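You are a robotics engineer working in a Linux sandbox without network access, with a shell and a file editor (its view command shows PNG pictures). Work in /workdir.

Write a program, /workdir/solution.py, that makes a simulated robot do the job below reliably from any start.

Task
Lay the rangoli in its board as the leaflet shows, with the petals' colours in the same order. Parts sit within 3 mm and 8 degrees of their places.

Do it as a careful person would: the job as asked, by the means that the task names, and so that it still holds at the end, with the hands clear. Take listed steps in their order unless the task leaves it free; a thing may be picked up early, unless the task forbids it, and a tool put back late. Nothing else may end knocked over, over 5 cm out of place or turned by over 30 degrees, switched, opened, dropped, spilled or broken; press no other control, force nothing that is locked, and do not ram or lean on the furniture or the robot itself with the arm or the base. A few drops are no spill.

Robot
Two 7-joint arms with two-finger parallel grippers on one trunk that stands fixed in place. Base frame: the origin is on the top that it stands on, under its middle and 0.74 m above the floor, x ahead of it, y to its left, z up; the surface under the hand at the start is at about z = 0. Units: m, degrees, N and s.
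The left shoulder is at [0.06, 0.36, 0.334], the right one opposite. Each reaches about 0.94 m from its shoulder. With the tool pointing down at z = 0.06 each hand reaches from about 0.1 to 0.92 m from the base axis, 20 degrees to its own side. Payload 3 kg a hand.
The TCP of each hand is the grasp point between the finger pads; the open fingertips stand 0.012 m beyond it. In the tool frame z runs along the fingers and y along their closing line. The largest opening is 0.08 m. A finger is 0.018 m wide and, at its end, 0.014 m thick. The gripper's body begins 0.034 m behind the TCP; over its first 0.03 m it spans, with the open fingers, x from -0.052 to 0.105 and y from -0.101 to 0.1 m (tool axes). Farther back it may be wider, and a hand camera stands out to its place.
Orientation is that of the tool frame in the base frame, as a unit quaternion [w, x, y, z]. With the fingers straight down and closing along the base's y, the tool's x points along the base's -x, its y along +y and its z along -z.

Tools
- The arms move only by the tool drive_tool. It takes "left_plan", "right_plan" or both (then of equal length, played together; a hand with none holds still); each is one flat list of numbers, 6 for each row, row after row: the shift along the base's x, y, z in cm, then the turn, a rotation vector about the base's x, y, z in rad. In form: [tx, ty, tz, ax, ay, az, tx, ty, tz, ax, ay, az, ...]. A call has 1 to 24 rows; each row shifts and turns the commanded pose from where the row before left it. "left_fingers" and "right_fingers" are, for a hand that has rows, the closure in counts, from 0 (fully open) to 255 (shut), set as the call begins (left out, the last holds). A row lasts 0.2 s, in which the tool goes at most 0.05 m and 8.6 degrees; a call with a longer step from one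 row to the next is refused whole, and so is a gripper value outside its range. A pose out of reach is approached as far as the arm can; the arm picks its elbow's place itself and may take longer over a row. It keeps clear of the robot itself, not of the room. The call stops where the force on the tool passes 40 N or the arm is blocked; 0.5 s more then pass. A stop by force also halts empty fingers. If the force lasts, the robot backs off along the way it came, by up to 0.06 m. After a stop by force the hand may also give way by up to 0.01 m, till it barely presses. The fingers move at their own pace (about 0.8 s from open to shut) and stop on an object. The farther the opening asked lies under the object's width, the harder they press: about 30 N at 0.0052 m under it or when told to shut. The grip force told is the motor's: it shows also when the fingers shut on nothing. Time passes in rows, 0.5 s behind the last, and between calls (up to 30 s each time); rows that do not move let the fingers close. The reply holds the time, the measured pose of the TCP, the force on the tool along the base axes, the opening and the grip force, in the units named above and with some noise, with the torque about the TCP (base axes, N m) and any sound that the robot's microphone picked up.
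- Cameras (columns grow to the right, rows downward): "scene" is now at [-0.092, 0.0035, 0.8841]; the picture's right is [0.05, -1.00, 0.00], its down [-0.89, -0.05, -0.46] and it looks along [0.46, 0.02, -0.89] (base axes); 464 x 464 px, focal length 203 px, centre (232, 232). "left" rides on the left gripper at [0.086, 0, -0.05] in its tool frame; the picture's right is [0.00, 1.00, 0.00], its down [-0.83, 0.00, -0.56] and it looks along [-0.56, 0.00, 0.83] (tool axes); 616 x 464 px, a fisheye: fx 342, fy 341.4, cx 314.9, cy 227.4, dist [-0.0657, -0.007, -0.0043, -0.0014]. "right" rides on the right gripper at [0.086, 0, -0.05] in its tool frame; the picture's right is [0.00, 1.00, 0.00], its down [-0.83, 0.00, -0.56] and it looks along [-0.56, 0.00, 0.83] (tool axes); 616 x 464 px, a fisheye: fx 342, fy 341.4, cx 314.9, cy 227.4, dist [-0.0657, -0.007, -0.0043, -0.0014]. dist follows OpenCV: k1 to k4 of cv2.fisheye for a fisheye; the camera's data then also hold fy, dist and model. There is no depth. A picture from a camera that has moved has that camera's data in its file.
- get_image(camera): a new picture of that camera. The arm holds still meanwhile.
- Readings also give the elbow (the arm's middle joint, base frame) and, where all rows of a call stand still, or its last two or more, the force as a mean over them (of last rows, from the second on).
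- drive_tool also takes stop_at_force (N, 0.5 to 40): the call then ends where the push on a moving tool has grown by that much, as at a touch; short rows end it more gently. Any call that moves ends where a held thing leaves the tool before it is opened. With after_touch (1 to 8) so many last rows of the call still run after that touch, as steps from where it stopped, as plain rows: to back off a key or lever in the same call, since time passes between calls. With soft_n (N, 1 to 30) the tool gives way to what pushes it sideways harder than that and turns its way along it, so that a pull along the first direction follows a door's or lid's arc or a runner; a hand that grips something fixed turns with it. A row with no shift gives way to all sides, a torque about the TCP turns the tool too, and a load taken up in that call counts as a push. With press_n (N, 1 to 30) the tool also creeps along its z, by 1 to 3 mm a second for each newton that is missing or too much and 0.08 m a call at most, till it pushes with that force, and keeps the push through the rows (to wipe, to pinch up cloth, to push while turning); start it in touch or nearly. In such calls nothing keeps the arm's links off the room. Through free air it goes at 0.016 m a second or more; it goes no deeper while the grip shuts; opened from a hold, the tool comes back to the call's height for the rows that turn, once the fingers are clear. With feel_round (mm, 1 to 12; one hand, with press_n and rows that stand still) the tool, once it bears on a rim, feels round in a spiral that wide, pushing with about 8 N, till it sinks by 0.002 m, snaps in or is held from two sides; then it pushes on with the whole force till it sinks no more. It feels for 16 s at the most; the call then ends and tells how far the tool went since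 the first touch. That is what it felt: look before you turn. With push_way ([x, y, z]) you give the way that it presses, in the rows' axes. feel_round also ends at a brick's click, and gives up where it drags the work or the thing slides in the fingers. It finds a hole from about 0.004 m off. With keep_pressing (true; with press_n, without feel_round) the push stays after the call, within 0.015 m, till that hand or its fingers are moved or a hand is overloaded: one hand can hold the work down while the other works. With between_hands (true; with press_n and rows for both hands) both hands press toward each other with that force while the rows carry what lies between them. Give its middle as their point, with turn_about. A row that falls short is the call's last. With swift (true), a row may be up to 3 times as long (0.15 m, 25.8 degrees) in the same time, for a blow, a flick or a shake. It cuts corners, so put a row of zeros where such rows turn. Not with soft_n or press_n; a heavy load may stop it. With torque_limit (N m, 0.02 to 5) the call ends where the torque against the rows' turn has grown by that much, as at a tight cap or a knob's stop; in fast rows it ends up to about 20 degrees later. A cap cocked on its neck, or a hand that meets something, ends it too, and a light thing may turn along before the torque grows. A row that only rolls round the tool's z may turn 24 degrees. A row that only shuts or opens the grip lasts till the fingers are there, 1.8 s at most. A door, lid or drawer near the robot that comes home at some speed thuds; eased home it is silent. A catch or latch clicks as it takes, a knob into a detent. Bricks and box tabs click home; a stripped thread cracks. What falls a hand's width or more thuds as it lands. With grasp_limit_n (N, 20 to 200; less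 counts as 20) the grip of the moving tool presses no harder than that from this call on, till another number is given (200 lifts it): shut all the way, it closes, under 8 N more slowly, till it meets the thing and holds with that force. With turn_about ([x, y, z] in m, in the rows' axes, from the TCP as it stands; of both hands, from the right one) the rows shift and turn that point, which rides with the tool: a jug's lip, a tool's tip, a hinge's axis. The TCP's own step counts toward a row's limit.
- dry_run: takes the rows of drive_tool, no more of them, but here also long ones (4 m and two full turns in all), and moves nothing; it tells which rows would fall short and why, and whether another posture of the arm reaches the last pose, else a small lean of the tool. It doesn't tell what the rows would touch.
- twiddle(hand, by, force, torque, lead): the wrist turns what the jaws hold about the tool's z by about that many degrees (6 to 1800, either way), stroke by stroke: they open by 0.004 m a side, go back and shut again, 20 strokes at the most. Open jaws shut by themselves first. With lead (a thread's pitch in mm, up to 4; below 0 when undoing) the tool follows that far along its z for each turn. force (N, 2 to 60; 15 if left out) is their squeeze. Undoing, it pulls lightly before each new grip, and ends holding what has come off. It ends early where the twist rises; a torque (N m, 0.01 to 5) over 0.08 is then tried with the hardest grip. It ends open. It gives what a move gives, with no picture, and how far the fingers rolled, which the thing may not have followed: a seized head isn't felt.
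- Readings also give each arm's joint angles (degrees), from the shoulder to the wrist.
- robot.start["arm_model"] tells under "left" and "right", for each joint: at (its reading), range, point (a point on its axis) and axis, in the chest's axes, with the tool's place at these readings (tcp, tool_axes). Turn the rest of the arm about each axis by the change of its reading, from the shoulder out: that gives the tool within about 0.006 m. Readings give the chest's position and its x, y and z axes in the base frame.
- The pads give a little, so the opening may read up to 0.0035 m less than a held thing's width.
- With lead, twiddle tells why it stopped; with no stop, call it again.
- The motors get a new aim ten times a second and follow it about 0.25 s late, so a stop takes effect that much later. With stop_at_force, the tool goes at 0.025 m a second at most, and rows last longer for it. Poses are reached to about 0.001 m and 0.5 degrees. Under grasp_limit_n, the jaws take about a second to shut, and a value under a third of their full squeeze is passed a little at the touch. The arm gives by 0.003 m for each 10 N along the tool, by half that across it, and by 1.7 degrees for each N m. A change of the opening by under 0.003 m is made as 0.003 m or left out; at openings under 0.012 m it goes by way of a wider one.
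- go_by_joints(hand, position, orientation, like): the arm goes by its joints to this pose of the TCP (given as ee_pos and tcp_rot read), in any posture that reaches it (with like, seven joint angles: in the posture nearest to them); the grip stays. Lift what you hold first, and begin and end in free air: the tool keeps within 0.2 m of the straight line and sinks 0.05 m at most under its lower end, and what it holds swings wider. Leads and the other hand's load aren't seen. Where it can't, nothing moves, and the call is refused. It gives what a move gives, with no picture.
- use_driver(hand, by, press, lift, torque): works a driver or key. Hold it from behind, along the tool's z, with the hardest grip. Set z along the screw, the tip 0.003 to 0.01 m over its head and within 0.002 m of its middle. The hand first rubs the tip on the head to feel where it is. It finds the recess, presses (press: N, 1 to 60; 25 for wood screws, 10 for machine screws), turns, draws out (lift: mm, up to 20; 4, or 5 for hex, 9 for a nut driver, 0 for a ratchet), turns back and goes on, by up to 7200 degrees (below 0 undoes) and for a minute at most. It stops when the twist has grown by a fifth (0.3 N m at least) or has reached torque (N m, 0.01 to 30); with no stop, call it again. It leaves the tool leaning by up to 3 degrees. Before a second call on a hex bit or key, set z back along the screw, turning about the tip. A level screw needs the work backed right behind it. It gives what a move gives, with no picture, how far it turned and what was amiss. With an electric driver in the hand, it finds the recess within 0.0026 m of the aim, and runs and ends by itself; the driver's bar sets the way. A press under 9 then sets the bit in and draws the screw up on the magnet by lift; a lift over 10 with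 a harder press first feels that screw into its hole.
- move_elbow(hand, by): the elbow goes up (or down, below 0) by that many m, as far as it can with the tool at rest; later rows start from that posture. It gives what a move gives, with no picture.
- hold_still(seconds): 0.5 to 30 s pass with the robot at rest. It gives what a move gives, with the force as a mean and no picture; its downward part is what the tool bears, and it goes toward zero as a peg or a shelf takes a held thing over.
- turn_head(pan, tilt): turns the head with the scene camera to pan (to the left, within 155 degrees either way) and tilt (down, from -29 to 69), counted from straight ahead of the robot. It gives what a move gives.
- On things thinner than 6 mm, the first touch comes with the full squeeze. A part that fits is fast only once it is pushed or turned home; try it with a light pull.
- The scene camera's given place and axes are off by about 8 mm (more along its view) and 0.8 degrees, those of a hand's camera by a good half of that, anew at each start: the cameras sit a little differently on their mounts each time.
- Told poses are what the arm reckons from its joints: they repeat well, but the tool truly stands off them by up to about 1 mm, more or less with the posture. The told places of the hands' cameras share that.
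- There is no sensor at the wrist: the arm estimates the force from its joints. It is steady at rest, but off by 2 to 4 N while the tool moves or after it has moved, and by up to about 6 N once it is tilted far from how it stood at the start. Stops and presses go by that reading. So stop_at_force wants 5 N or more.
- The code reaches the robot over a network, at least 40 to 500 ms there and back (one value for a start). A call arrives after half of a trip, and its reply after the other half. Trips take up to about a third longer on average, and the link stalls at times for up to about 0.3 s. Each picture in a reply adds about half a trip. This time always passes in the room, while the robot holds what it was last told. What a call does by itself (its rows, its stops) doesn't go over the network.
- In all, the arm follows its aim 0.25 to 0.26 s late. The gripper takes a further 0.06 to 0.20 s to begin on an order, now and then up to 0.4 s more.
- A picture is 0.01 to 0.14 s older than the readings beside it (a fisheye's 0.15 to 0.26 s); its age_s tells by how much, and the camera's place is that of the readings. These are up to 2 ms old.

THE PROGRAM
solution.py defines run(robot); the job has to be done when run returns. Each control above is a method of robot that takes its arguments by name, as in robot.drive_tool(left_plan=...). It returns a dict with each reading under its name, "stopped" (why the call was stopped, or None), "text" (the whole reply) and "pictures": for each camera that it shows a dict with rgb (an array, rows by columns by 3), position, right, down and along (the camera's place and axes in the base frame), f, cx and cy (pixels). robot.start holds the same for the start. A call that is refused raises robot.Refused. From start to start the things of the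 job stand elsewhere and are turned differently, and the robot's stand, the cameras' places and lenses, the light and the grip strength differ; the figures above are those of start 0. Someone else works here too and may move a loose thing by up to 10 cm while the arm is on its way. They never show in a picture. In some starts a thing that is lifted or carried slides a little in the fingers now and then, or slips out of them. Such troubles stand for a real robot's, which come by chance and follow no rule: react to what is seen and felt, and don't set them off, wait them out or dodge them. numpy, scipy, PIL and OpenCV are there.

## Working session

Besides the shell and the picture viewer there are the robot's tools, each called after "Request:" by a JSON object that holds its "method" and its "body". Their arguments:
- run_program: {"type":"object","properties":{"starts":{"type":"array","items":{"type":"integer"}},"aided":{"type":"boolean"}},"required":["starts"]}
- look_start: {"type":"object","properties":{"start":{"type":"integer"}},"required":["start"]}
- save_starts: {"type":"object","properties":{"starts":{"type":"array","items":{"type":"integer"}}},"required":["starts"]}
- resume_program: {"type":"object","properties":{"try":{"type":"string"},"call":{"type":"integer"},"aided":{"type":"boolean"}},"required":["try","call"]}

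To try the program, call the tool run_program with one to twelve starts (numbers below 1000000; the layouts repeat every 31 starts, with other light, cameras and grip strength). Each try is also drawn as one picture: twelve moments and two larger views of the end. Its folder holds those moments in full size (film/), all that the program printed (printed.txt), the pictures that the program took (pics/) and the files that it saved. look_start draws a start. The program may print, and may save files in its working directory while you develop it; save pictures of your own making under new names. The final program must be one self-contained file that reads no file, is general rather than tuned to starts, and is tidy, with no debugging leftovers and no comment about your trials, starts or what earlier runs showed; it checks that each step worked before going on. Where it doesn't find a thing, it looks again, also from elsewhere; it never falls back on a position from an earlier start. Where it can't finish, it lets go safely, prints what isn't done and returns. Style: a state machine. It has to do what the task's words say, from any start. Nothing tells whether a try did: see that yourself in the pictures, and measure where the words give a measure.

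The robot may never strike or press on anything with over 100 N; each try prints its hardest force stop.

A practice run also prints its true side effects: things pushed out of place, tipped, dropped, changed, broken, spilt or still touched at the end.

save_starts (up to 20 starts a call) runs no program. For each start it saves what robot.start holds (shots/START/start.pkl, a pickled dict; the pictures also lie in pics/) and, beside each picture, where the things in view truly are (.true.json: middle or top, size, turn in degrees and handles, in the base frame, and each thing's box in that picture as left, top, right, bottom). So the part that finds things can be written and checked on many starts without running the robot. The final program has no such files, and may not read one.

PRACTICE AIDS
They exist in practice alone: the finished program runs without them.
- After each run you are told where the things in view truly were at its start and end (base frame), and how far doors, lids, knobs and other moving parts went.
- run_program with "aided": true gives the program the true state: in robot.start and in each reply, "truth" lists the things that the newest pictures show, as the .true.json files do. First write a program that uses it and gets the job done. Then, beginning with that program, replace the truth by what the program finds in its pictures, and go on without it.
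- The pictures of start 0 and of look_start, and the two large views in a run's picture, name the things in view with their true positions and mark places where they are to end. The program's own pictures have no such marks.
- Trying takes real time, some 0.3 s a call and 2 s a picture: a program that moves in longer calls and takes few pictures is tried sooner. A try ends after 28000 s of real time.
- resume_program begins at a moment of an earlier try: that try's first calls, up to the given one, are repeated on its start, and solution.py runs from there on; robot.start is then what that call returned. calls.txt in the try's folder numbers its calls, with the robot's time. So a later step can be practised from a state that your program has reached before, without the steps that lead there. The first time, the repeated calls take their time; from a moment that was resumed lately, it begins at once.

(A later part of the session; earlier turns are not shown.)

```bash
cd /workdir && cat src/d_view.py src/f_board.py src/h_arms.py
```

```text
# ---------------------------------------------------------------- pictures

class View:
    """A picture with its camera. For a hand camera, `clear` leaves out the hand and the dark corners."""

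    def __init__(self, picture, hand=None, tool=None, opening=FULL_OPENING):
        u, _, v = np.linalg.svd(np.array([picture[axis] for axis in ("right", "down", "along")], float).T)
        self.told = join(np.array(picture["position"], float), u @ v)
        self.focal = np.array([picture["f"], picture.get("fy", picture["f"])])
        self.centre = np.array([picture["cx"], picture["cy"]])
        self.distortion = np.array(picture["dist"], float) if picture.get("model") == "fisheye" else None
        self.raw = np.asarray(picture["rgb"], np.float32)
        self.hand, self.tool, self.opening = hand, tool, opening
        self.correct(np.eye(4), 1)

    def correct(self, mount_error, gains):
        """Applies what is known of the camera's seat on its mount and of its colour cast."""
        self.frame, self.rgb, self.paints = self.told @ mount_error, self.raw * np.float32(gains), {}
        self.clear = np.full(self.rgb.shape[:2], self.hand is None, np.uint8)
        if self.hand:
            cv2.circle(self.clear, self.centre.round().astype(int), int(0.9 * self.focal[0]), 1, -1)
            self.clear[:4] = self.clear[-4:] = 0
            balls = hand_balls(self.opening)
            balls = balls[(np.abs(balls[:, 0]) < 0.02) & (balls[:, 2] > -0.06)]
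            centres = carry(self.tool, balls[:, :3])
            for pixel, radius in zip(self.project(centres), (balls[:, 3] + 0.003) * self.scale(centres)):
                cv2.circle(self.clear, pixel.round().astype(int), int(radius), 0, -1)
        return self

    def paint(self, colour):
        if colour not in self.paints:
            self.paints[colour] = cv2.GaussianBlur(np.maximum(paint(self.rgb, colour), 0), (0, 0), 0.6)
        return self.paints[colour]

    @property
    def place(self):
        return self.frame[:3, 3]

    def scale(self, points):
        """Pixels for a metre at these points."""
        return self.focal[0] / np.linalg.norm(points - self.place, axis=-1)

    def project(self, points, frame=None):
        frame = self.frame if frame is None else frame
        local = (points - frame[:3, 3]) @ frame[:3, :3]
        if self.distortion is None:
            return self.centre + self.focal * local[..., :2] / np.maximum(local[..., 2:], 1e-3)
        off_axis = np.hypot(local[..., :1], local[..., 1:2]) + 1e-9
        angle = np.minimum(np.arctan2(off_axis, local[..., 2:]), 1.4)
        bent = angle * np.polyval([*self.distortion[::-1], 1], angle ** 2)
        return self.centre + self.focal * local[..., :2] * bent / off_axis

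    def ground(self, pixels, height):
        """Where the rays of pixels come down to a height."""
        flat = (np.reshape(pixels, (-1, 1, 2)) - self.centre) / self.focal
        if self.distortion is not None:
            flat = cv2.fisheye.undistortPoints(flat, np.eye(3), self.distortion)
        rays = np.column_stack([flat[:, 0], np.ones(len(flat))]) @ self.frame[:3, :3].T
        return self.place + rays * (height - self.place[2]) / np.minimum(rays[:, 2:], -1e-3)

    def sample(self, image, points, frame=None):
        return read_pixels(image, self.project(points, frame))

    def sees(self, points, world, frame=None):
        """Whether points lie in the clear part of the picture, with nothing known in between."""
        place = (self.frame if frame is None else frame)[:3, 3]
        between = points[..., None, :] + np.linspace(0, 0.8, 9)[:, None] * (place - points)[..., None, :]
        columns = [(*shoulder[:2], 0.07, 0.42) for shoulder in SHOULDER.values()]
        gap = np.minimum(to_trunk(between), to_posts(between, columns))
        if world.leaflet is not None:
            gap = np.minimum(gap, world.to_leaflet(between))
        return (self.sample(self.clear, points, frame) > 0) & (gap.min(-1) > 0.003)


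def read_pixels(image, pixels):
    """Interpolated values of an image at pixels of any shape; 0 outside it."""
    flat = pixels.reshape(-1, 2).astype(np.float32)
    padded = np.vstack([flat, np.zeros((1000 - len(flat) % 1000, 2), np.float32)]).reshape(-1, 1000, 2)
    values = cv2.remap(image, padded, None, cv2.INTER_LINEAR).reshape(-1, *image.shape[2:])
    return values[:len(flat)].reshape(pixels.shape[:-1] + image.shape[2:])


# ---------------------------------------------------------------- finding the board and the leaflet

HUES = {"red": 0, "orange": 15, "yellow": 44, "green": 133, "blue": 218, "pink": 328}
# The leaflet's six pictures: middle on the page, radius and brightness. The last shows the rangoli from above.
PANELS = np.array([(0.197, 0.138, 0.052, 0.15), (0.197, 0.0, 0.052, 0.5), (0.197, -0.137, 0.052, 0.5),
                   (0.056, 0.139, 0.048, 0.5), (0.073, 0.0, 0.06, 0.15), (0.067, -0.135, 0.054, 0.15)])


def paint(rgb, colour):
    """How strongly pixels show a colour."""
    if colour == "white":
        return rgb.min(-1)
    hue = np.radians(HUES[colour] - np.array([0, 120, 240]))
    return rgb @ np.float32(np.cos(hue)) - 1.5 * np.abs(rgb @ np.float32(np.sin(hue)))


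def purity(rgb, colour):
    """The same, whatever the exposure."""
    return paint(rgb, colour) / (rgb.max(-1) + 40)


def saturation(rgb):
    return np.ptp(rgb, axis=-1) / (rgb.max(-1) + 40)


def spread_of(spans, steps):
    """Changes of pose on a grid: spans and steps go with the first arguments of pose()."""
    return grid(*(np.arange(-round(span / step), round(span / step) + 1) * step for span, step in zip(spans, steps)))


def best_match(view, image, points, tones, near, spans, steps):
    """The level pose at which a pattern of points and tones fits an image best, and how well (up to 1)."""
    spans, steps = np.array(spans, float), np.array(steps, float)
    for _ in range(3):
        frames = pose(*(spread_of(spans, steps) + [*near[:3, 3], yaw_of(near)]).T)
        smooth = cv2.GaussianBlur(image, (0, 0), max(0.4 * steps[0] * view.scale(near[:3, 3]), 0.5))
        pixels = view.project(carry(frames, points))
        shown = read_pixels(view.clear, pixels).astype(float)
        seen, meant = (shown * (values - (shown * values).sum(1, keepdims=True) / (shown.sum(1, keepdims=True) + 1e-9))
                       for values in (read_pixels(smooth, pixels), tones))
        scores = (seen * meant).sum(1) / (np.linalg.norm(seen, axis=1) * np.linalg.norm(meant, axis=1) + 1e-9)
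        scores *= np.minimum(shown.mean(1) / 0.5, 1)
        near = frames[scores.argmax()]
        spans, steps = np.where(spans > 0, steps, 0), steps / 3
    return near, scores.max()


def spot_board(view, near, span):
    """The board as a dark red disc, or None. Its turn stays unknown."""
    inner = np.vstack([circle(radius, BOARD_TOP, count) for radius, count in ((0.05, 8), (0.1, 16), (0.138, 32))])
    outer = circle(0.172, 0, 32)
    redness = np.clip(purity(view.rgb, "red"), 0, 0.2)
    board, score = best_match(view, redness, np.vstack([inner, outer]),
                              np.r_[np.ones(len(inner)), np.zeros(len(outer))], near,
                              (span, span, 0, 0), (0.015, 0.015, 1, 1))
    return board if score > 0.5 else None


def spot_rims(view, near):
    """The board by the white rims of its pockets, or None."""
    pockets = (SMALL, 0, 0.021, 0.0156, 8), (LARGE, 30, 0.0335, 0.0247, 12)

    def rims(out):
        return np.vstack([circle(0.026 + out, RIM_TOP, 12)]
                         + [carry(pose(yaw=turn + first), teardrop(a + out, b + out, RIM_TOP, count, shift=shape.ring))
                            for shape, first, a, b, count in pockets for turn in range(0, 360, 60)])

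    white, dark = rims(0.0035), rims(-0.003)
    board, score = best_match(view, paint(view.rgb, "white"), np.vstack([white, dark]),
                              np.r_[np.ones(len(white)), np.zeros(len(dark))], near,
                              (0.016, 0.016, 0.008, 30), (0.004, 0.004, 0.008, 3))
    return board if score > 0.5 else None


def sight_dots(view, colour, dots, frame):
    """Those of a thing's dots that show near their expected places, and their pixels."""
    patch = spread_of((0.004, 0.004, 0), (0.0005, 0.0005, 1))
    patch = patch[np.linalg.norm(patch, axis=1) < 0.0041]
    places = dots
    for _ in range(3):
        values = view.sample(view.paint(colour), carry(frame, places[:, None] + patch))
        low, high = np.percentile(values, 30, axis=1), values.max(1)
        weights = np.clip(values - (0.6 * low + 0.4 * high)[:, None], 1e-6, None)
        weights /= weights.sum(1, keepdims=True)
        places = places + weights @ patch
    good = ((weights @ (patch ** 2).sum(1) < 0.0021 ** 2) & (high > 1.4 * low + 8)
            & view.sample(view.clear, carry(frame, places[:, None] + patch / 2)).all(1)
            & (np.linalg.norm(places - dots, axis=1) < 0.005))
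    return dots[good], view.project(carry(frame, places[good]))


def adjust(frame, misfit, spread):
    """The pose near `frame` with the least misfit in pixels, outliers aside.

    spread: by how much the arguments of pose() may be expected to change.
    """
    change, step = np.zeros(6), 1e-3
    for _ in range(8):
        trials = misfit(frame @ pose(*((change + step * np.eye(7, 6)) * spread).T)).reshape(7, -1)
        error, slopes = trials[6], (trials[:6] - trials[6]) / step
        weighted = slopes / (1 + (error / max(0.6, 1.5 * np.median(np.abs(error)))) ** 2)
        change -= np.linalg.solve(weighted @ slopes.T + np.eye(6), weighted @ error + change)
    return frame @ pose(*change * spread)


def fit_dots(view, colour, all_dots, near, spread, fewest):
    """The exact pose of a dotted thing as this camera sees it, or None."""
    frame = near
    for _ in range(2):
        dots, pixels = sight_dots(view, colour, all_dots, frame)
        if len(dots) < fewest:
            return None
        frame = adjust(near, lambda trial: view.project(carry(trial, dots)) - pixels, spread)
    errors = np.linalg.norm(view.project(carry(frame, dots)) - pixels, axis=1)
    return frame if (errors < max(1.2, 0.0006 * view.scale(frame[:3, 3]))).sum() >= fewest else None


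def measure_board(view, near):
    fewest = max(0.45 * view.sample(view.clear, carry(near, BOARD_DOTS)).sum(), 10)
    return fit_dots(view, "white", BOARD_DOTS, near, np.array([0.01, 0.01, 0.002, 3, 0.2, 0.2]), fewest)


def locate_board(view, near, span):
    """The board's exact pose within a span of where it was, or None. Of its six like turns, the nearest."""
    board = spot_board(view, levelled(near), span)
    for step in (spot_rims, measure_board):
        board = None if board is None else step(view, board)
    return None if board is None else board @ pose(yaw=-60 * round((yaw_of(board) - yaw_of(near)) / 60))


def calibrate(views, board):
    """How a hand's camera really sits on its mount, from views of the board out of different directions."""
    spread = np.array([0.005, 0.005, 0.005, 0.5, 0.5, 0.5, 0.02, 0.02, 0.0001, 5])
    board = levelled(board)
    sightings = [(view, *sight_dots(view, "white", BOARD_DOTS, seen)) for view, seen in views]

    def residuals(change):
        mount, place = pose(*(change * spread)[:6]), board @ pose(*(change * spread)[6:])
        return np.concatenate([(view.project(carry(place, dots), view.told @ mount) - pixels).ravel()
                               for view, dots, pixels in sightings] + [change])

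    change = least_squares(residuals, np.zeros(10), loss="soft_l1").x * spread
    return pose(*change[:6]), board @ pose(*change[6:])


def spot_leaflet(view, near, spans):
    """The leaflet by its six round pictures, or None."""
    page = grid(np.linspace(0.012, 0.252, 13), np.linspace(-0.2, 0.2, 21), [0])
    inside = np.clip(0.5 + (PANELS[:, 2] - np.linalg.norm(page[:, None, :2] - PANELS[:, :2], axis=-1)) / 0.008, 0, 1)
    leaflet, score = best_match(view, view.rgb[..., 1].copy(), carry(PAGE, page), 1 - inside @ (1 - PANELS[:, 3]),
                                near, spans, (0.02, 0.02, 1, 8))
    return leaflet if score > 0.6 else None


def read_design(view, leaflet):
    """The slots with the colours that the leaflet's view from above gives them, or None where it is unclear.

    What is up on the page lies along the board's first large pocket.
    """
    middle, radius = leaflet @ PAGE @ pose(*PANELS[-1, :2]), PANELS[-1, 2]
    disc = np.vstack([circle(0.93 * radius, 0, 32), circle(1.07 * radius, 0, 32)])
    frames = middle @ pose(*spread_of((0.012, 0.012, 0.006), (0.001, 0.001, 0.003)).T)
    brightness = view.sample(view.paint("white"), carry(frames, disc))
    middle = frames[(brightness[:, 32:] - brightness[:, :32]).sum(1).argmax()]
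    slots = [Slot(DISH, "red", pose(z=BOARD_TOP)), Slot(LIGHT, "white", pose(z=BOARD_TOP + DISH_FLOOR))]
    for shape, first in ((SMALL, 0), (LARGE, 30)):
        patch = grid(np.linspace(-0.3, 0.1, 7) * shape.length, np.linspace(-0.3, 0.3, 7) * shape.width, [0])
        for turn in range(first, 360, 60):
            on_board = pose(yaw=turn) @ pose(x=shape.ring, z=BOARD_TOP)
            points = carry(middle, carry(pose(yaw=-30) @ levelled(on_board), patch) * radius / BOARD_RADIUS)
            rgb = view.sample(view.rgb, points)
            ranking = sorted((np.percentile(purity(rgb, name), 75), name) for name in HUES if name != "red")
            (second, _), (best, colour) = ranking[-2:]
            if best < max(0.1, 1.3 * second) or not view.sample(view.clear, points).all():
                return None
            slots.append(Slot(shape, colour, on_board))
    return slots


def colour_gains(views):
    """Gains that make the board's white rims neutral in a camera's pictures."""
    ring = circle(0.0295, RIM_TOP, 24)
    white = np.median([view.sample(view.raw, carry(board, ring)) for view, board in views], axis=1).sum(0)
    return white.mean() / white
# ---------------------------------------------------------------- driving the robot

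ROW_TIME, MOST_ROWS = 0.2, 24
TOUCH_FORCE, GRIP_FORCE = 8.0, 20.0


class Arms:
    """The robot's controls in terms of poses, with its last readings."""

    def __init__(self, robot):
        self.robot, self.reading = robot, robot.start
        self.aim = {hand: self.tool(hand) for hand in HANDS}
        self.verdicts = {}

    def joints(self, hand):
        return np.array(self.reading[f"{hand}_joint angles"], float)

    def tool(self, hand):
        w, x, y, z = self.reading[f"{hand}_tcp_rot"]
        return join(np.array(self.reading[f"{hand}_ee_pos"], float), Rotation.from_quat([x, y, z, w]).as_matrix())

    def width(self, hand):
        return self.reading[f"{hand}_width"]

    def rows(self, hand, legs):
        """Rows that lead from the present aim through the legs, each a pose and a speed."""
        rows, last = [], self.aim[hand]
        for target, speed in legs:
            shift = target[:3, 3] - last[:3, 3]
            turn = Rotation.from_matrix(target[:3, :3] @ last[:3, :3].T).as_rotvec()
            count = int(max(np.linalg.norm(shift) / (speed * ROW_TIME), np.degrees(np.linalg.norm(turn)) / 7)) + 1
            rows += [np.r_[shift * 100, turn] / count] * count
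            last = target
        return np.array(rows)

    def in_reach(self, hand, *targets):
        rows = self.rows(hand, [(target, 0.2) for target in targets])[:MOST_ROWS]
        return "fall short" not in self.robot.dry_run(**{f"{hand}_plan": rows.ravel().tolist()})["text"]

    def can_take(self, hand, tool):
        """Whether any posture of the arm reaches a pose."""
        key = hand, tool.round(3).tobytes()
        if key not in self.verdicts:
            text = self.robot.dry_run(**{f"{hand}_plan": self.rows(hand, [(tool, 1)]).sum(0).tolist()})["text"]
            self.verdicts[key] = "fall short" not in text or "another posture" in text
        return self.verdicts[key]

    def drive(self, hand, *legs, feeling=False, opening=None):
        """Moves along straight legs. Returns whether the hand went all the way."""
        rows, extras = self.rows(hand, legs), {}
        if feeling:
            extras["stop_at_force"] = TOUCH_FORCE
        if opening is not None:
            extras["grasp_limit_n"] = GRIP_FORCE
            extras[f"{hand}_fingers"] = round(255 * (1 - min(opening / FULL_OPENING, 1)))
        for first in range(0, len(rows), MOST_ROWS):
            plan = rows[first:first + MOST_ROWS].ravel().tolist()
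            self.reading = self.robot.drive_tool(**{f"{hand}_plan": plan}, **extras)
            if self.reading["stopped"]:
                break
        arrived = not self.reading["stopped"] and np.linalg.norm((self.tool(hand) - legs[-1][0])[:3, 3]) < 0.004
        self.aim[hand] = legs[-1][0] if arrived else self.tool(hand)
        return arrived

    def fingers(self, hand, opening):
        self.drive(hand, (self.aim[hand], 1), opening=opening)

    def wait(self, seconds):
        self.reading = self.robot.hold_still(seconds=seconds)

    def swing(self, hand, goal, splits=3):
        """Goes straight through joint space, in pieces short enough for the controller to take them so."""
        way = np.linspace(self.joints(hand), goal, 13)
        places = tool_pose(hand, way)[:, :3, 3]
        sinks = places[:, 2].min() < places[[0, -1], 2].min() - 0.006
        bulges = np.linalg.norm(places - np.linspace(places[0], places[-1], 13), axis=1).max() > 0.13
        middle = way[places[:, 2].argmin() if sinks else 6]
        if (sinks or bulges) and splits:
            return self.swing(hand, middle, splits - 1) and self.swing(hand, goal, splits - 1)
        target = tool_pose(hand, goal)
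        x, y, z, w = Rotation.from_matrix(target[:3, :3]).as_quat().tolist()
        try:
            self.reading = self.robot.go_by_joints(hand=hand, position=target[:3, 3].tolist(),
                                                   orientation=[w, x, y, z], like=goal.tolist())
        except self.robot.Refused:
            long = splits and np.abs(goal - way[0]).max() > 25
            return bool(long) and self.swing(hand, middle, splits - 1) and self.swing(hand, goal, splits - 1)
        arrived = not self.reading["stopped"] and np.linalg.norm((self.tool(hand) - target)[:3, 3]) < 0.006
        self.aim[hand] = target if arrived else self.tool(hand)
        return arrived

    def view(self, camera):
        """A picture taken after the arm has come to rest."""
        time.sleep(0.35)
        picture = self.robot.get_image(camera=camera)["pictures"][camera]
        return View(picture, camera, self.tool(camera), self.width(camera)) if camera in HANDS else View(picture)
```

```bash
cd /workdir && cat src/g_parts.py && cat dev_show.sh dev_sub.py build.sh /tmp/stub_run.py; ls runs | tail -30
```

```text
# ---------------------------------------------------------------- finding the parts

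class Marks:
    """Level contours of a part that show in a picture.

    Each is given with the range of slopes in which it shows: how far the camera stands out beyond it, over its height.
    It is either the edge of the part's colour or a white line on it.
    """

    def __init__(self, *contours, width=0.0009):
        self.width = width
        self.points = np.vstack([points for points, _, _ in contours])
        self.along = np.vstack([np.roll(points, -1, 0) - np.roll(points, 1, 0) for points, _, _ in contours])
        self.along /= np.linalg.norm(self.along, axis=1, keepdims=True)
        self.outward = np.cross(self.along, [0, 0, 1])
        self.slopes = np.array([slopes for points, slopes, _ in contours for _ in points])
        self.line = np.array([kind == "line" for points, _, kind in contours for _ in points])

    def showing(self, view, frames):
        to_camera = carry(np.linalg.inv(frames), view.place[None]) - self.points
        slope = (to_camera * self.outward).sum(-1) / np.maximum(to_camera[..., 2], 0.003)
        behind_rim = (np.abs(frames[..., 2, 3:] - RIM_TOP) < 0.014) & (self.points[:, 2] < 0.006)
        return (slope > self.slopes[:, 0]) & (slope < self.slopes[:, 1]) & ~behind_rim


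NEAR_SIDE, FAR_SIDE, FAR_IF_STEEP, ALL_ROUND = (0.02, np.inf), (-np.inf, 0.02), (-0.6, 0.02), (-np.inf, np.inf)
MARKS = {
    LARGE: Marks((teardrop(0.02885, 0.0197, 0.0201, 36, 1.0, -0.0007), ALL_ROUND, "line"),
                 (teardrop(0.0336, 0.0244, 0.0042, 36, 0.88), NEAR_SIDE, "edge"),
                 (teardrop(0.0336, 0.0242, 0.0182, 36, 0.88), FAR_IF_STEEP, "edge")),
    SMALL: Marks((teardrop(0.0162, 0.0106, 0.0202, 32, 1.05, -0.0008), ALL_ROUND, "line"),
                 (teardrop(0.0207, 0.0151, 0.0041, 32, 0.89), NEAR_SIDE, "edge"),
                 (teardrop(0.0206, 0.0146, 0.019, 32, 0.89), FAR_IF_STEEP, "edge")),
    DISH: Marks((circle(0.0259, 0.0018, 48), NEAR_SIDE, "edge"), (circle(0.026, 0.0198, 48), FAR_SIDE, "edge"),
                (circle(0.0197, 0.0198, 20)[::-1], ALL_ROUND, "edge")),
    LIGHT: Marks((circle(0.0186, 0.0019, 32), NEAR_SIDE, "edge"), (circle(0.0184, 0.0172, 48), ALL_ROUND, "edge"))}
CLOSE_MARKS = {         # from close by, both edges of a petal's white line show in its colour, whatever lies behind it
    LARGE: Marks((teardrop(0.0269, 0.0178, 0.0204, 36, 0.96, -0.0014), ALL_ROUND, "edge"),
                 (teardrop(0.0298, 0.02085, 0.02, 36, 0.93, -0.0007)[::-1], (-np.inf, 0.5), "edge"),
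                 (teardrop(0.033, 0.02515, 0.0036, 36, 0.93, 0.0001), NEAR_SIDE, "edge"), width=0),
    SMALL: Marks((teardrop(0.0144, 0.00895, 0.0205, 32, 1.09, -0.0013), ALL_ROUND, "edge"),
                 (teardrop(0.0173, 0.0119, 0.0203, 32, 0.97, -0.00065)[::-1], (-np.inf, 0.5), "edge"),
                 (teardrop(0.02055, 0.0156, 0.00405, 32, 0.92, 0.0001), NEAR_SIDE, "edge"), width=0)}
FLAME = np.array([0, 0, 0.0238])
SPOT_WEIGHT = {LIGHT: 30, DISH: 6}                          # for how many marks the flame or a dot counts
LYING = np.array([0.005, 0.005, 0.0001, 10, 0.1, 0.1])      # what a part's pose may be off by, for adjust()
PERCHED = np.array([0.005, 0.005, 0.002, 10, 4, 4])
HELD = np.array([0.004, 0.004, 0.0015, 8, 3, 3])


def likeliest(view, shape, colour, frames):
    """The few of many poses at which a part covers its colour best and its marks stand out."""
    marks = MARKS[shape]
    inner, outer = (view.project(carry(frames, marks.points + np.where(marks.line, *by)[:, None] * marks.outward))
                    for by in ((0, -0.002), (-0.003, 0.0025)))
    own, white = ([read_pixels(view.paint(name), pixels) for pixels in (inner, outer)] for name in (colour, "white"))
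    shown = read_pixels(view.clear, inner) * read_pixels(view.clear, outer)
    edges = marks.showing(view, frames) & ~marks.line
    level = np.percentile(own[0], 95) + 1e-6
    covered = np.minimum(np.where(marks.line, own[1], own[0]) / level, 0.4)
    contrast = edges * (own[0] - own[1]) / level + marks.line * (white[0] - white[1]) / np.percentile(white[0], 95)
    frames = frames[np.argsort(-(shown * (contrast + 1.5 * covered)).sum(1))]
    for _ in range(3):
        if len(frames):
            yield frames[0]
            points = carry(frames, marks.points)
            frames = frames[np.linalg.norm(points - points[0], axis=-1).max(1) > 0.006]


def trace(view, marks, colour, frame, reach):
    """Looks for a part's marks across their expected places.

    Returns the marks in view, the pixels where they were found, the directions looked in, and their strengths.
    """
    points = carry(frame, marks.points)
    pixels = view.project(points)
    across = (view.project(carry(frame, marks.points + 1e-4 * marks.along)) - pixels) @ [[0, 1], [-1, 0]]
    across /= np.linalg.norm(across, axis=1, keepdims=True)
    scale = view.scale(frame[:3, 3])
    width = max(marks.width * scale, 1.2)
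    steps = np.linspace(-1, 1, 21) * max(reach * scale, 1.5)

    def profile(image, shift):
        return read_pixels(image, pixels[:, None] + (steps + shift)[:, None] * across[:, None])

    own, white = view.paint(colour), view.paint("white")
    response = np.where(marks.line[:, None],
                        profile(white, 0) - (profile(white, 1.7 * width) + profile(white, -1.7 * width)) / 2,
                        profile(own, -width) - profile(own, width))
    weights = np.clip(response - 0.7 * response.max(1, keepdims=True), 1e-9, None)
    found = pixels + (weights @ steps / weights.sum(1))[:, None] * across
    shown = marks.showing(view, frame) & profile(view.clear, 0)[:, 5:-5].all(1)
    return shown, found, across, response.max(1)


def sight_flame(view, frame):
    """The pixel in the middle of the tea light's flame."""
    axis = view.project(carry(frame, FLAME + grid([0], [0], np.linspace(-0.0033, 0.0077, 6))))
    scale = view.scale(frame[:3, 3])
    pixels = axis.mean(0) + spread_of((0.014, 0.014), (0.0005, 0.0005)) * scale
    pixels = pixels[np.linalg.norm(pixels[:, None] - axis, axis=-1).min(1) < 0.0065 * scale]
    yellow = purity(read_pixels(view.rgb, pixels), "yellow")
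    weights = np.clip(yellow / max(np.percentile(yellow, 92), 0.05) - 0.3, 1e-9, 0.3)
    return weights @ pixels / weights.sum()


def sight_spots(view, shape, frame):
    """The yellow spots of a round part that show, which are its flame or its dots, and their pixels."""
    if shape is LIGHT:
        return FLAME[None], sight_flame(view, frame)[None]
    turned = carry(pose(yaw=np.arange(-15, 15, 1.5)), DISH_DOTS)
    yellowest = view.sample(view.paint("yellow"), carry(frame, turned)).sum(1).argmax()
    return sight_dots(view, "yellow", turned[yellowest], frame)


def refine(view, shape, colour, start, spread):
    """A part's pose near a good guess, and the share of its marks that were found where they belong."""
    close_by = view.scale(start[:3, 3]) > 1700 and not shape.round
    marks, frame = (CLOSE_MARKS if close_by else MARKS)[shape], start
    level = np.percentile(view.sample(view.paint(colour), carry(frame, face_of(shape))), 70)
    for reach in (0.003, 0.002, 0.0012):
        shown, found, across, strength = trace(view, marks, colour, frame, reach)
        used = shown & (strength > 0.1 * level)
        if used.sum() < 12:
            return frame, 0.0
        points, found, across = marks.points[used], found[used], across[used]
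        if shape.round:
            spots, pixels = (np.repeat(rows, SPOT_WEIGHT[shape], 0) for rows in sight_spots(view, shape, frame))
            points, found = np.vstack([points, spots]), np.vstack([found, pixels])
            across = np.vstack([across, np.resize(np.eye(2), pixels.shape)])

        def misfit(trial):
            return ((view.project(carry(trial, points)) - found) * across).sum(-1)

        frame = adjust(start, misfit, spread)
    close = np.abs(misfit(frame)[:used.sum()]) < max(0.0006 * view.scale(frame[:3, 3]), 0.7)
    return frame, close.sum() / max(shown.sum(), 0.7 * marks.showing(view, frame).sum())


def face_of(shape):
    """Points on a part's top that are of its own colour."""
    radius = (0.43 if shape is DISH else 0.27) * shape.width
    return circle(radius, shape.height - 0.001, 14) * [shape.length / shape.width, 1, 1]


def shows_colour(view, shape, colour, frame):
    """Whether the picture has a part's colour at this pose; of the tea light, also its flame."""
    points = face_of(shape)
    if shape is LIGHT:
        flame = purity(view.sample(view.rgb, carry(frame, grid([0], [0], [0.022, 0.025, 0.028]))), "yellow")
        return flame.max() > 0.1 and np.median(saturation(view.sample(view.rgb, carry(frame, points)))) < 0.25
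    rgb = view.sample(view.rgb, carry(frame, np.vstack([points, points - [0, 0, 0.009]])))
    purities = {name: np.percentile(purity(rgb, name), 70) for name in HUES}
    return max(purities, key=purities.get) == colour and purities[colour] > (0.36 if colour == "red" else 0.15)


def fit_part(view, shape, colour, frames, spread):
    """The part near one of these poses, or None.

    In the fingers, where its kind is known, gloss may pale its top and the tea light's rim is faint.
    """
    held = spread is HELD
    best, best_share = None, 0.35 if held and shape is LIGHT else 0.5
    for start in likeliest(view, shape, colour, frames):
        frame, share = refine(view, shape, colour, start, spread)
        if share > best_share and ((held and shape is not LIGHT) or shows_colour(view, shape, colour, frame)):
            best, best_share = Part(shape, colour, frame, np.linalg.norm(frame[:3, 3] - view.place), share), share
        if best_share > 0.75:
            break
    return best


def well_seen(view, world, points):
    offsets = view.place - points
    distance = np.linalg.norm(offsets, axis=-1)
    return (distance < 0.48) & (offsets[..., 2] > np.minimum(0.5, 2.2 * distance) * distance) & view.sees(points, world)


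def overlooks(view, world, points, frame):
    """Whether parts at these points show whole and plainly when the view's camera is at a pose."""
    offsets = frame[:3, 3] - points
    distance = np.linalg.norm(offsets, axis=-1)
    inner = cv2.erode(view.clear, np.ones((41, 41), np.uint8), borderValue=0)
    return ((distance < 0.44) & (offsets[:, 2] > 0.6 * distance)
            & (view.sample(inner, points, frame) > 0) & view.sees(points, world, frame))


def plan_beneath(view, height, step):
    """A level raster of points round the camera."""
    steps = np.arange(-0.48, 0.48, step)
    return (grid(steps, steps, [height]) + [*view.place[:2], 0]).reshape(len(steps), len(steps), 3)


def blobs(view, world, shape, colour):
    """Places where a patch of about a part's size and colour shows, with the strongest first."""
    cells = plan_beneath(view, 0.011, 0.004)
    cells[np.linalg.norm(cells[..., :2] - world.board[:2, 3], axis=-1) < BOARD_RADIUS, 2] += BOARD_TOP
    pixels = view.project(cells)
    own = cv2.morphologyEx(read_pixels(view.paint(colour), pixels), cv2.MORPH_CLOSE, np.ones((5, 5)))
    core, around = (cv2.GaussianBlur(own, (0, 0), share * shape.width / 0.004) for share in (0.4, 0.9))
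    strength = (core - around) / (cv2.GaussianBlur(read_pixels(view.rgb, pixels).max(-1), (0, 0), 2) + 40)
    peaks = (strength > 0.04) & (strength == cv2.dilate(strength, np.ones((7, 7))))
    if shape is LIGHT:
        peaks &= cv2.dilate(purity(read_pixels(view.rgb, pixels), "yellow"), np.ones((9, 9))) > 0.1
    places = cells[peaks][np.argsort(-strength[peaks])]
    return places[well_seen(view, world, places) & (np.linalg.norm(places - world.board[:3, 3], axis=1) < 0.75)]


def fit_standing(view, world, shape, colour, near, span, turn):
    """A part that stands on the table or on the board near a pose, or None."""
    foot = world.foot_height(near[:3, 3], shape)
    changes = spread_of((span, span, 0, 0 if shape.round else turn), (0.0035, 0.0035, 1, 12))
    part = fit_part(view, shape, colour, levelled(near, foot) @ pose(*changes.T), PERCHED if foot else LYING)
    if part and lean_of(part.frame) < LEVEL and part.frame[2, 3] < foot + 0.0015:
        part.frame = levelled(part.frame @ pose(z=shape.height / 2), foot)
    return part


def fit_held(view, part, expected):
    """The pose at which a held part shows, or None. It may have slid in the fingers from the expected one.

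    If it has not, the expected pose has a say in how far off it is, of which a picture tells least.
    """
    slides = view.tool @ pose(*spread_of((0.009, 0.003, 0.009, 12, 32), (0.003, 0.003, 0.003, 6, 8)).T)
    near, far = (fit_part(view, part.shape, part.colour, frames, HELD)
                 for frames in (expected[None], slides @ np.linalg.inv(view.tool) @ expected))
    held = far if far and (not near or far.sureness > near.sureness + 0.15) else near
    if not held:
        return None
    seen, meant = (carry(frame, grid([0], [0], [0.01]))[0] for frame in (held.frame, expected))
    sight = (seen - view.place) / np.linalg.norm(seen - view.place)
    if abs(np.cross(sight, view.tool[:3, 1]) @ (meant - seen)) < 0.0015:
        held.frame[:3, 3] += sight * (sight @ (meant - seen)) * (0.7 if part.shape is LIGHT else 0.3)
    return held.frame


def hidden_by(view, points, parts):
    """Whether parts stand between points and the camera."""
    towards = (view.place - points) / (view.place[2] - points[:, 2:])
    rays = points + np.linspace(0.001, 0.04, 9)[:, None, None] * towards
    return to_posts(rays, posts_of(parts)).min(0) < 0


def recognise(view, world):
    """Brings the known parts up to date with a picture. Returns those that it shows."""
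    seen = []
    for part in list(world.parts):
        face = carry(part.frame, face_of(part.shape)) + [0, 0, 0.003]
        others = [other for other in world.parts if other is not part]
        covered = part.shape is DISH and any(apart(other.frame, part.frame) < 0.01 for other in others)
        if covered or part.tumbled or (well_seen(view, world, face) & ~hidden_by(view, face, others)).mean() < 0.7:
            continue
        fresh = fit_standing(view, world, part.shape, part.colour, part.frame, 0.007, 24)
        if fresh:
            seen.append(part)
            moved = apart(fresh.frame, part.frame) > (0.002 + 0.012 * fresh.seen_from if part.seen_from else 0.008)
            if moved or fresh.seen_from < 1.1 * part.seen_from:
                part.frame, part.seen_from = fresh.frame, fresh.seen_from
        elif not shows_colour(view, part.shape, part.colour, part.frame):
            world.parts.remove(part)
    return seen


def discover(view, world, kinds, seen):
    """Adds further parts of some kinds that a picture shows to the world, and to those that were seen in it."""
    for shape, colour in kinds:
        for place in blobs(view, world, shape, colour):
            known = [part for part in world.parts if (shape is not LIGHT or part.shape is not DISH)
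                     and (part in seen or part.seen_from < 0.8 * np.linalg.norm(place - view.place))]
            if hidden_by(view, place[None], known)[0]:
                continue
            middle = view.ground(view.project(place), world.foot_height(place, shape) + 0.011)[0]
            fresh = fit_standing(view, world, shape, colour, pose(*middle), 0.0175, 174)
            if fresh:
                same = [part for part in world.parts
                        if part.shape is shape and apart(part.frame, fresh.frame) < 0.8 * shape.width]
                if not any(part in seen for part in same):
                    world.parts = [part for part in world.parts if part not in same] + [fresh]
                    seen.append(fresh)


def spot_mug(view, world):
    """The middle of the mug's dark rim, or None."""
    cells = plan_beneath(view, MUG_HEIGHT, 0.0025)
    brightness = view.sample(view.paint("white"), cells)
    around = cv2.morphologyEx(brightness, cv2.MORPH_CLOSE, np.ones((5, 5)))
    lines = np.minimum(5 * (around - brightness) / (around + 20), 1) * view.sample(view.clear, cells)
    radii = np.linalg.norm(spread_of((0.05, 0.05), (0.0025, 0.0025)), axis=1).reshape(41, 41)
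    rim, inside = np.exp(-((radii - MUG_RADIUS) / 0.0015) ** 2), radii < MUG_RADIUS - 0.008
    scores = cv2.filter2D(lines, -1, rim / rim.sum() - 2 * inside / inside.sum())
    places = cells[scores > 0.43][np.argsort(-scores[scores > 0.43])]
    places = places[view.sees(places, world) & (np.linalg.norm(places - world.board[:3, 3], axis=1) > 2 * BOARD_RADIUS)]
    return places[0] if len(places) else None


def looks_bare(view, world, spots):
    """Whether the table shows nothing but its even top round these spots."""
    brightness = view.sample(view.paint("white"), spots[:, None] + spread_of((0.04, 0.04, 0), (0.01, 0.01, 1)))
    low, high = np.percentile(brightness, (3, 97), axis=1)
    return well_seen(view, world, spots) & (low > 0.7 * high)
grep -v -E "seen-true|held-true|     down|^Laid|mounts|To be laid|leaflet's|posture off|stand_back|find_board|calibrate|read_leaflet" runs/$1/out.txt | sed 's/it found no way there; nothing moved/noway/; s/  */ /g; s/\. / /g' | cut -c1-${2:-190}
def sub(f,a,b):
    f='/workdir/src/'+f if not f.startswith('dev') else '/workdir/'+f
    s=open(f).read(); assert s.count(a)==1,(f,s.count(a),a); open(f,'w').write(s.replace(a,b))
def between(f,a,b,new):
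    f='/workdir/src/'+f if not f.startswith('dev') else '/workdir/'+f
    s=open(f).read(); i=s.index(a); j=s.index(b,i); open(f,'w').write(s[:i]+new+s[j:])
cd /workdir && cat src/[a-z]_*.py > rangoli.py
import sys; sys.path.insert(0,'/workdir')
from dev_run import run
022_start24
022_start29
022_start4
022_start6
023_start0
023_start10
023_start14
023_start2
023_start3
023_start7
024_start0
024_start12
024_start2
024_start20
024_start3
024_start5
024_start7
024_start8
025_start43
025_start44
025_start45
025_start46
025_start47
025_start48
025_start49
025_start50
025_start51
025_start52
025_start53
025_start54
```

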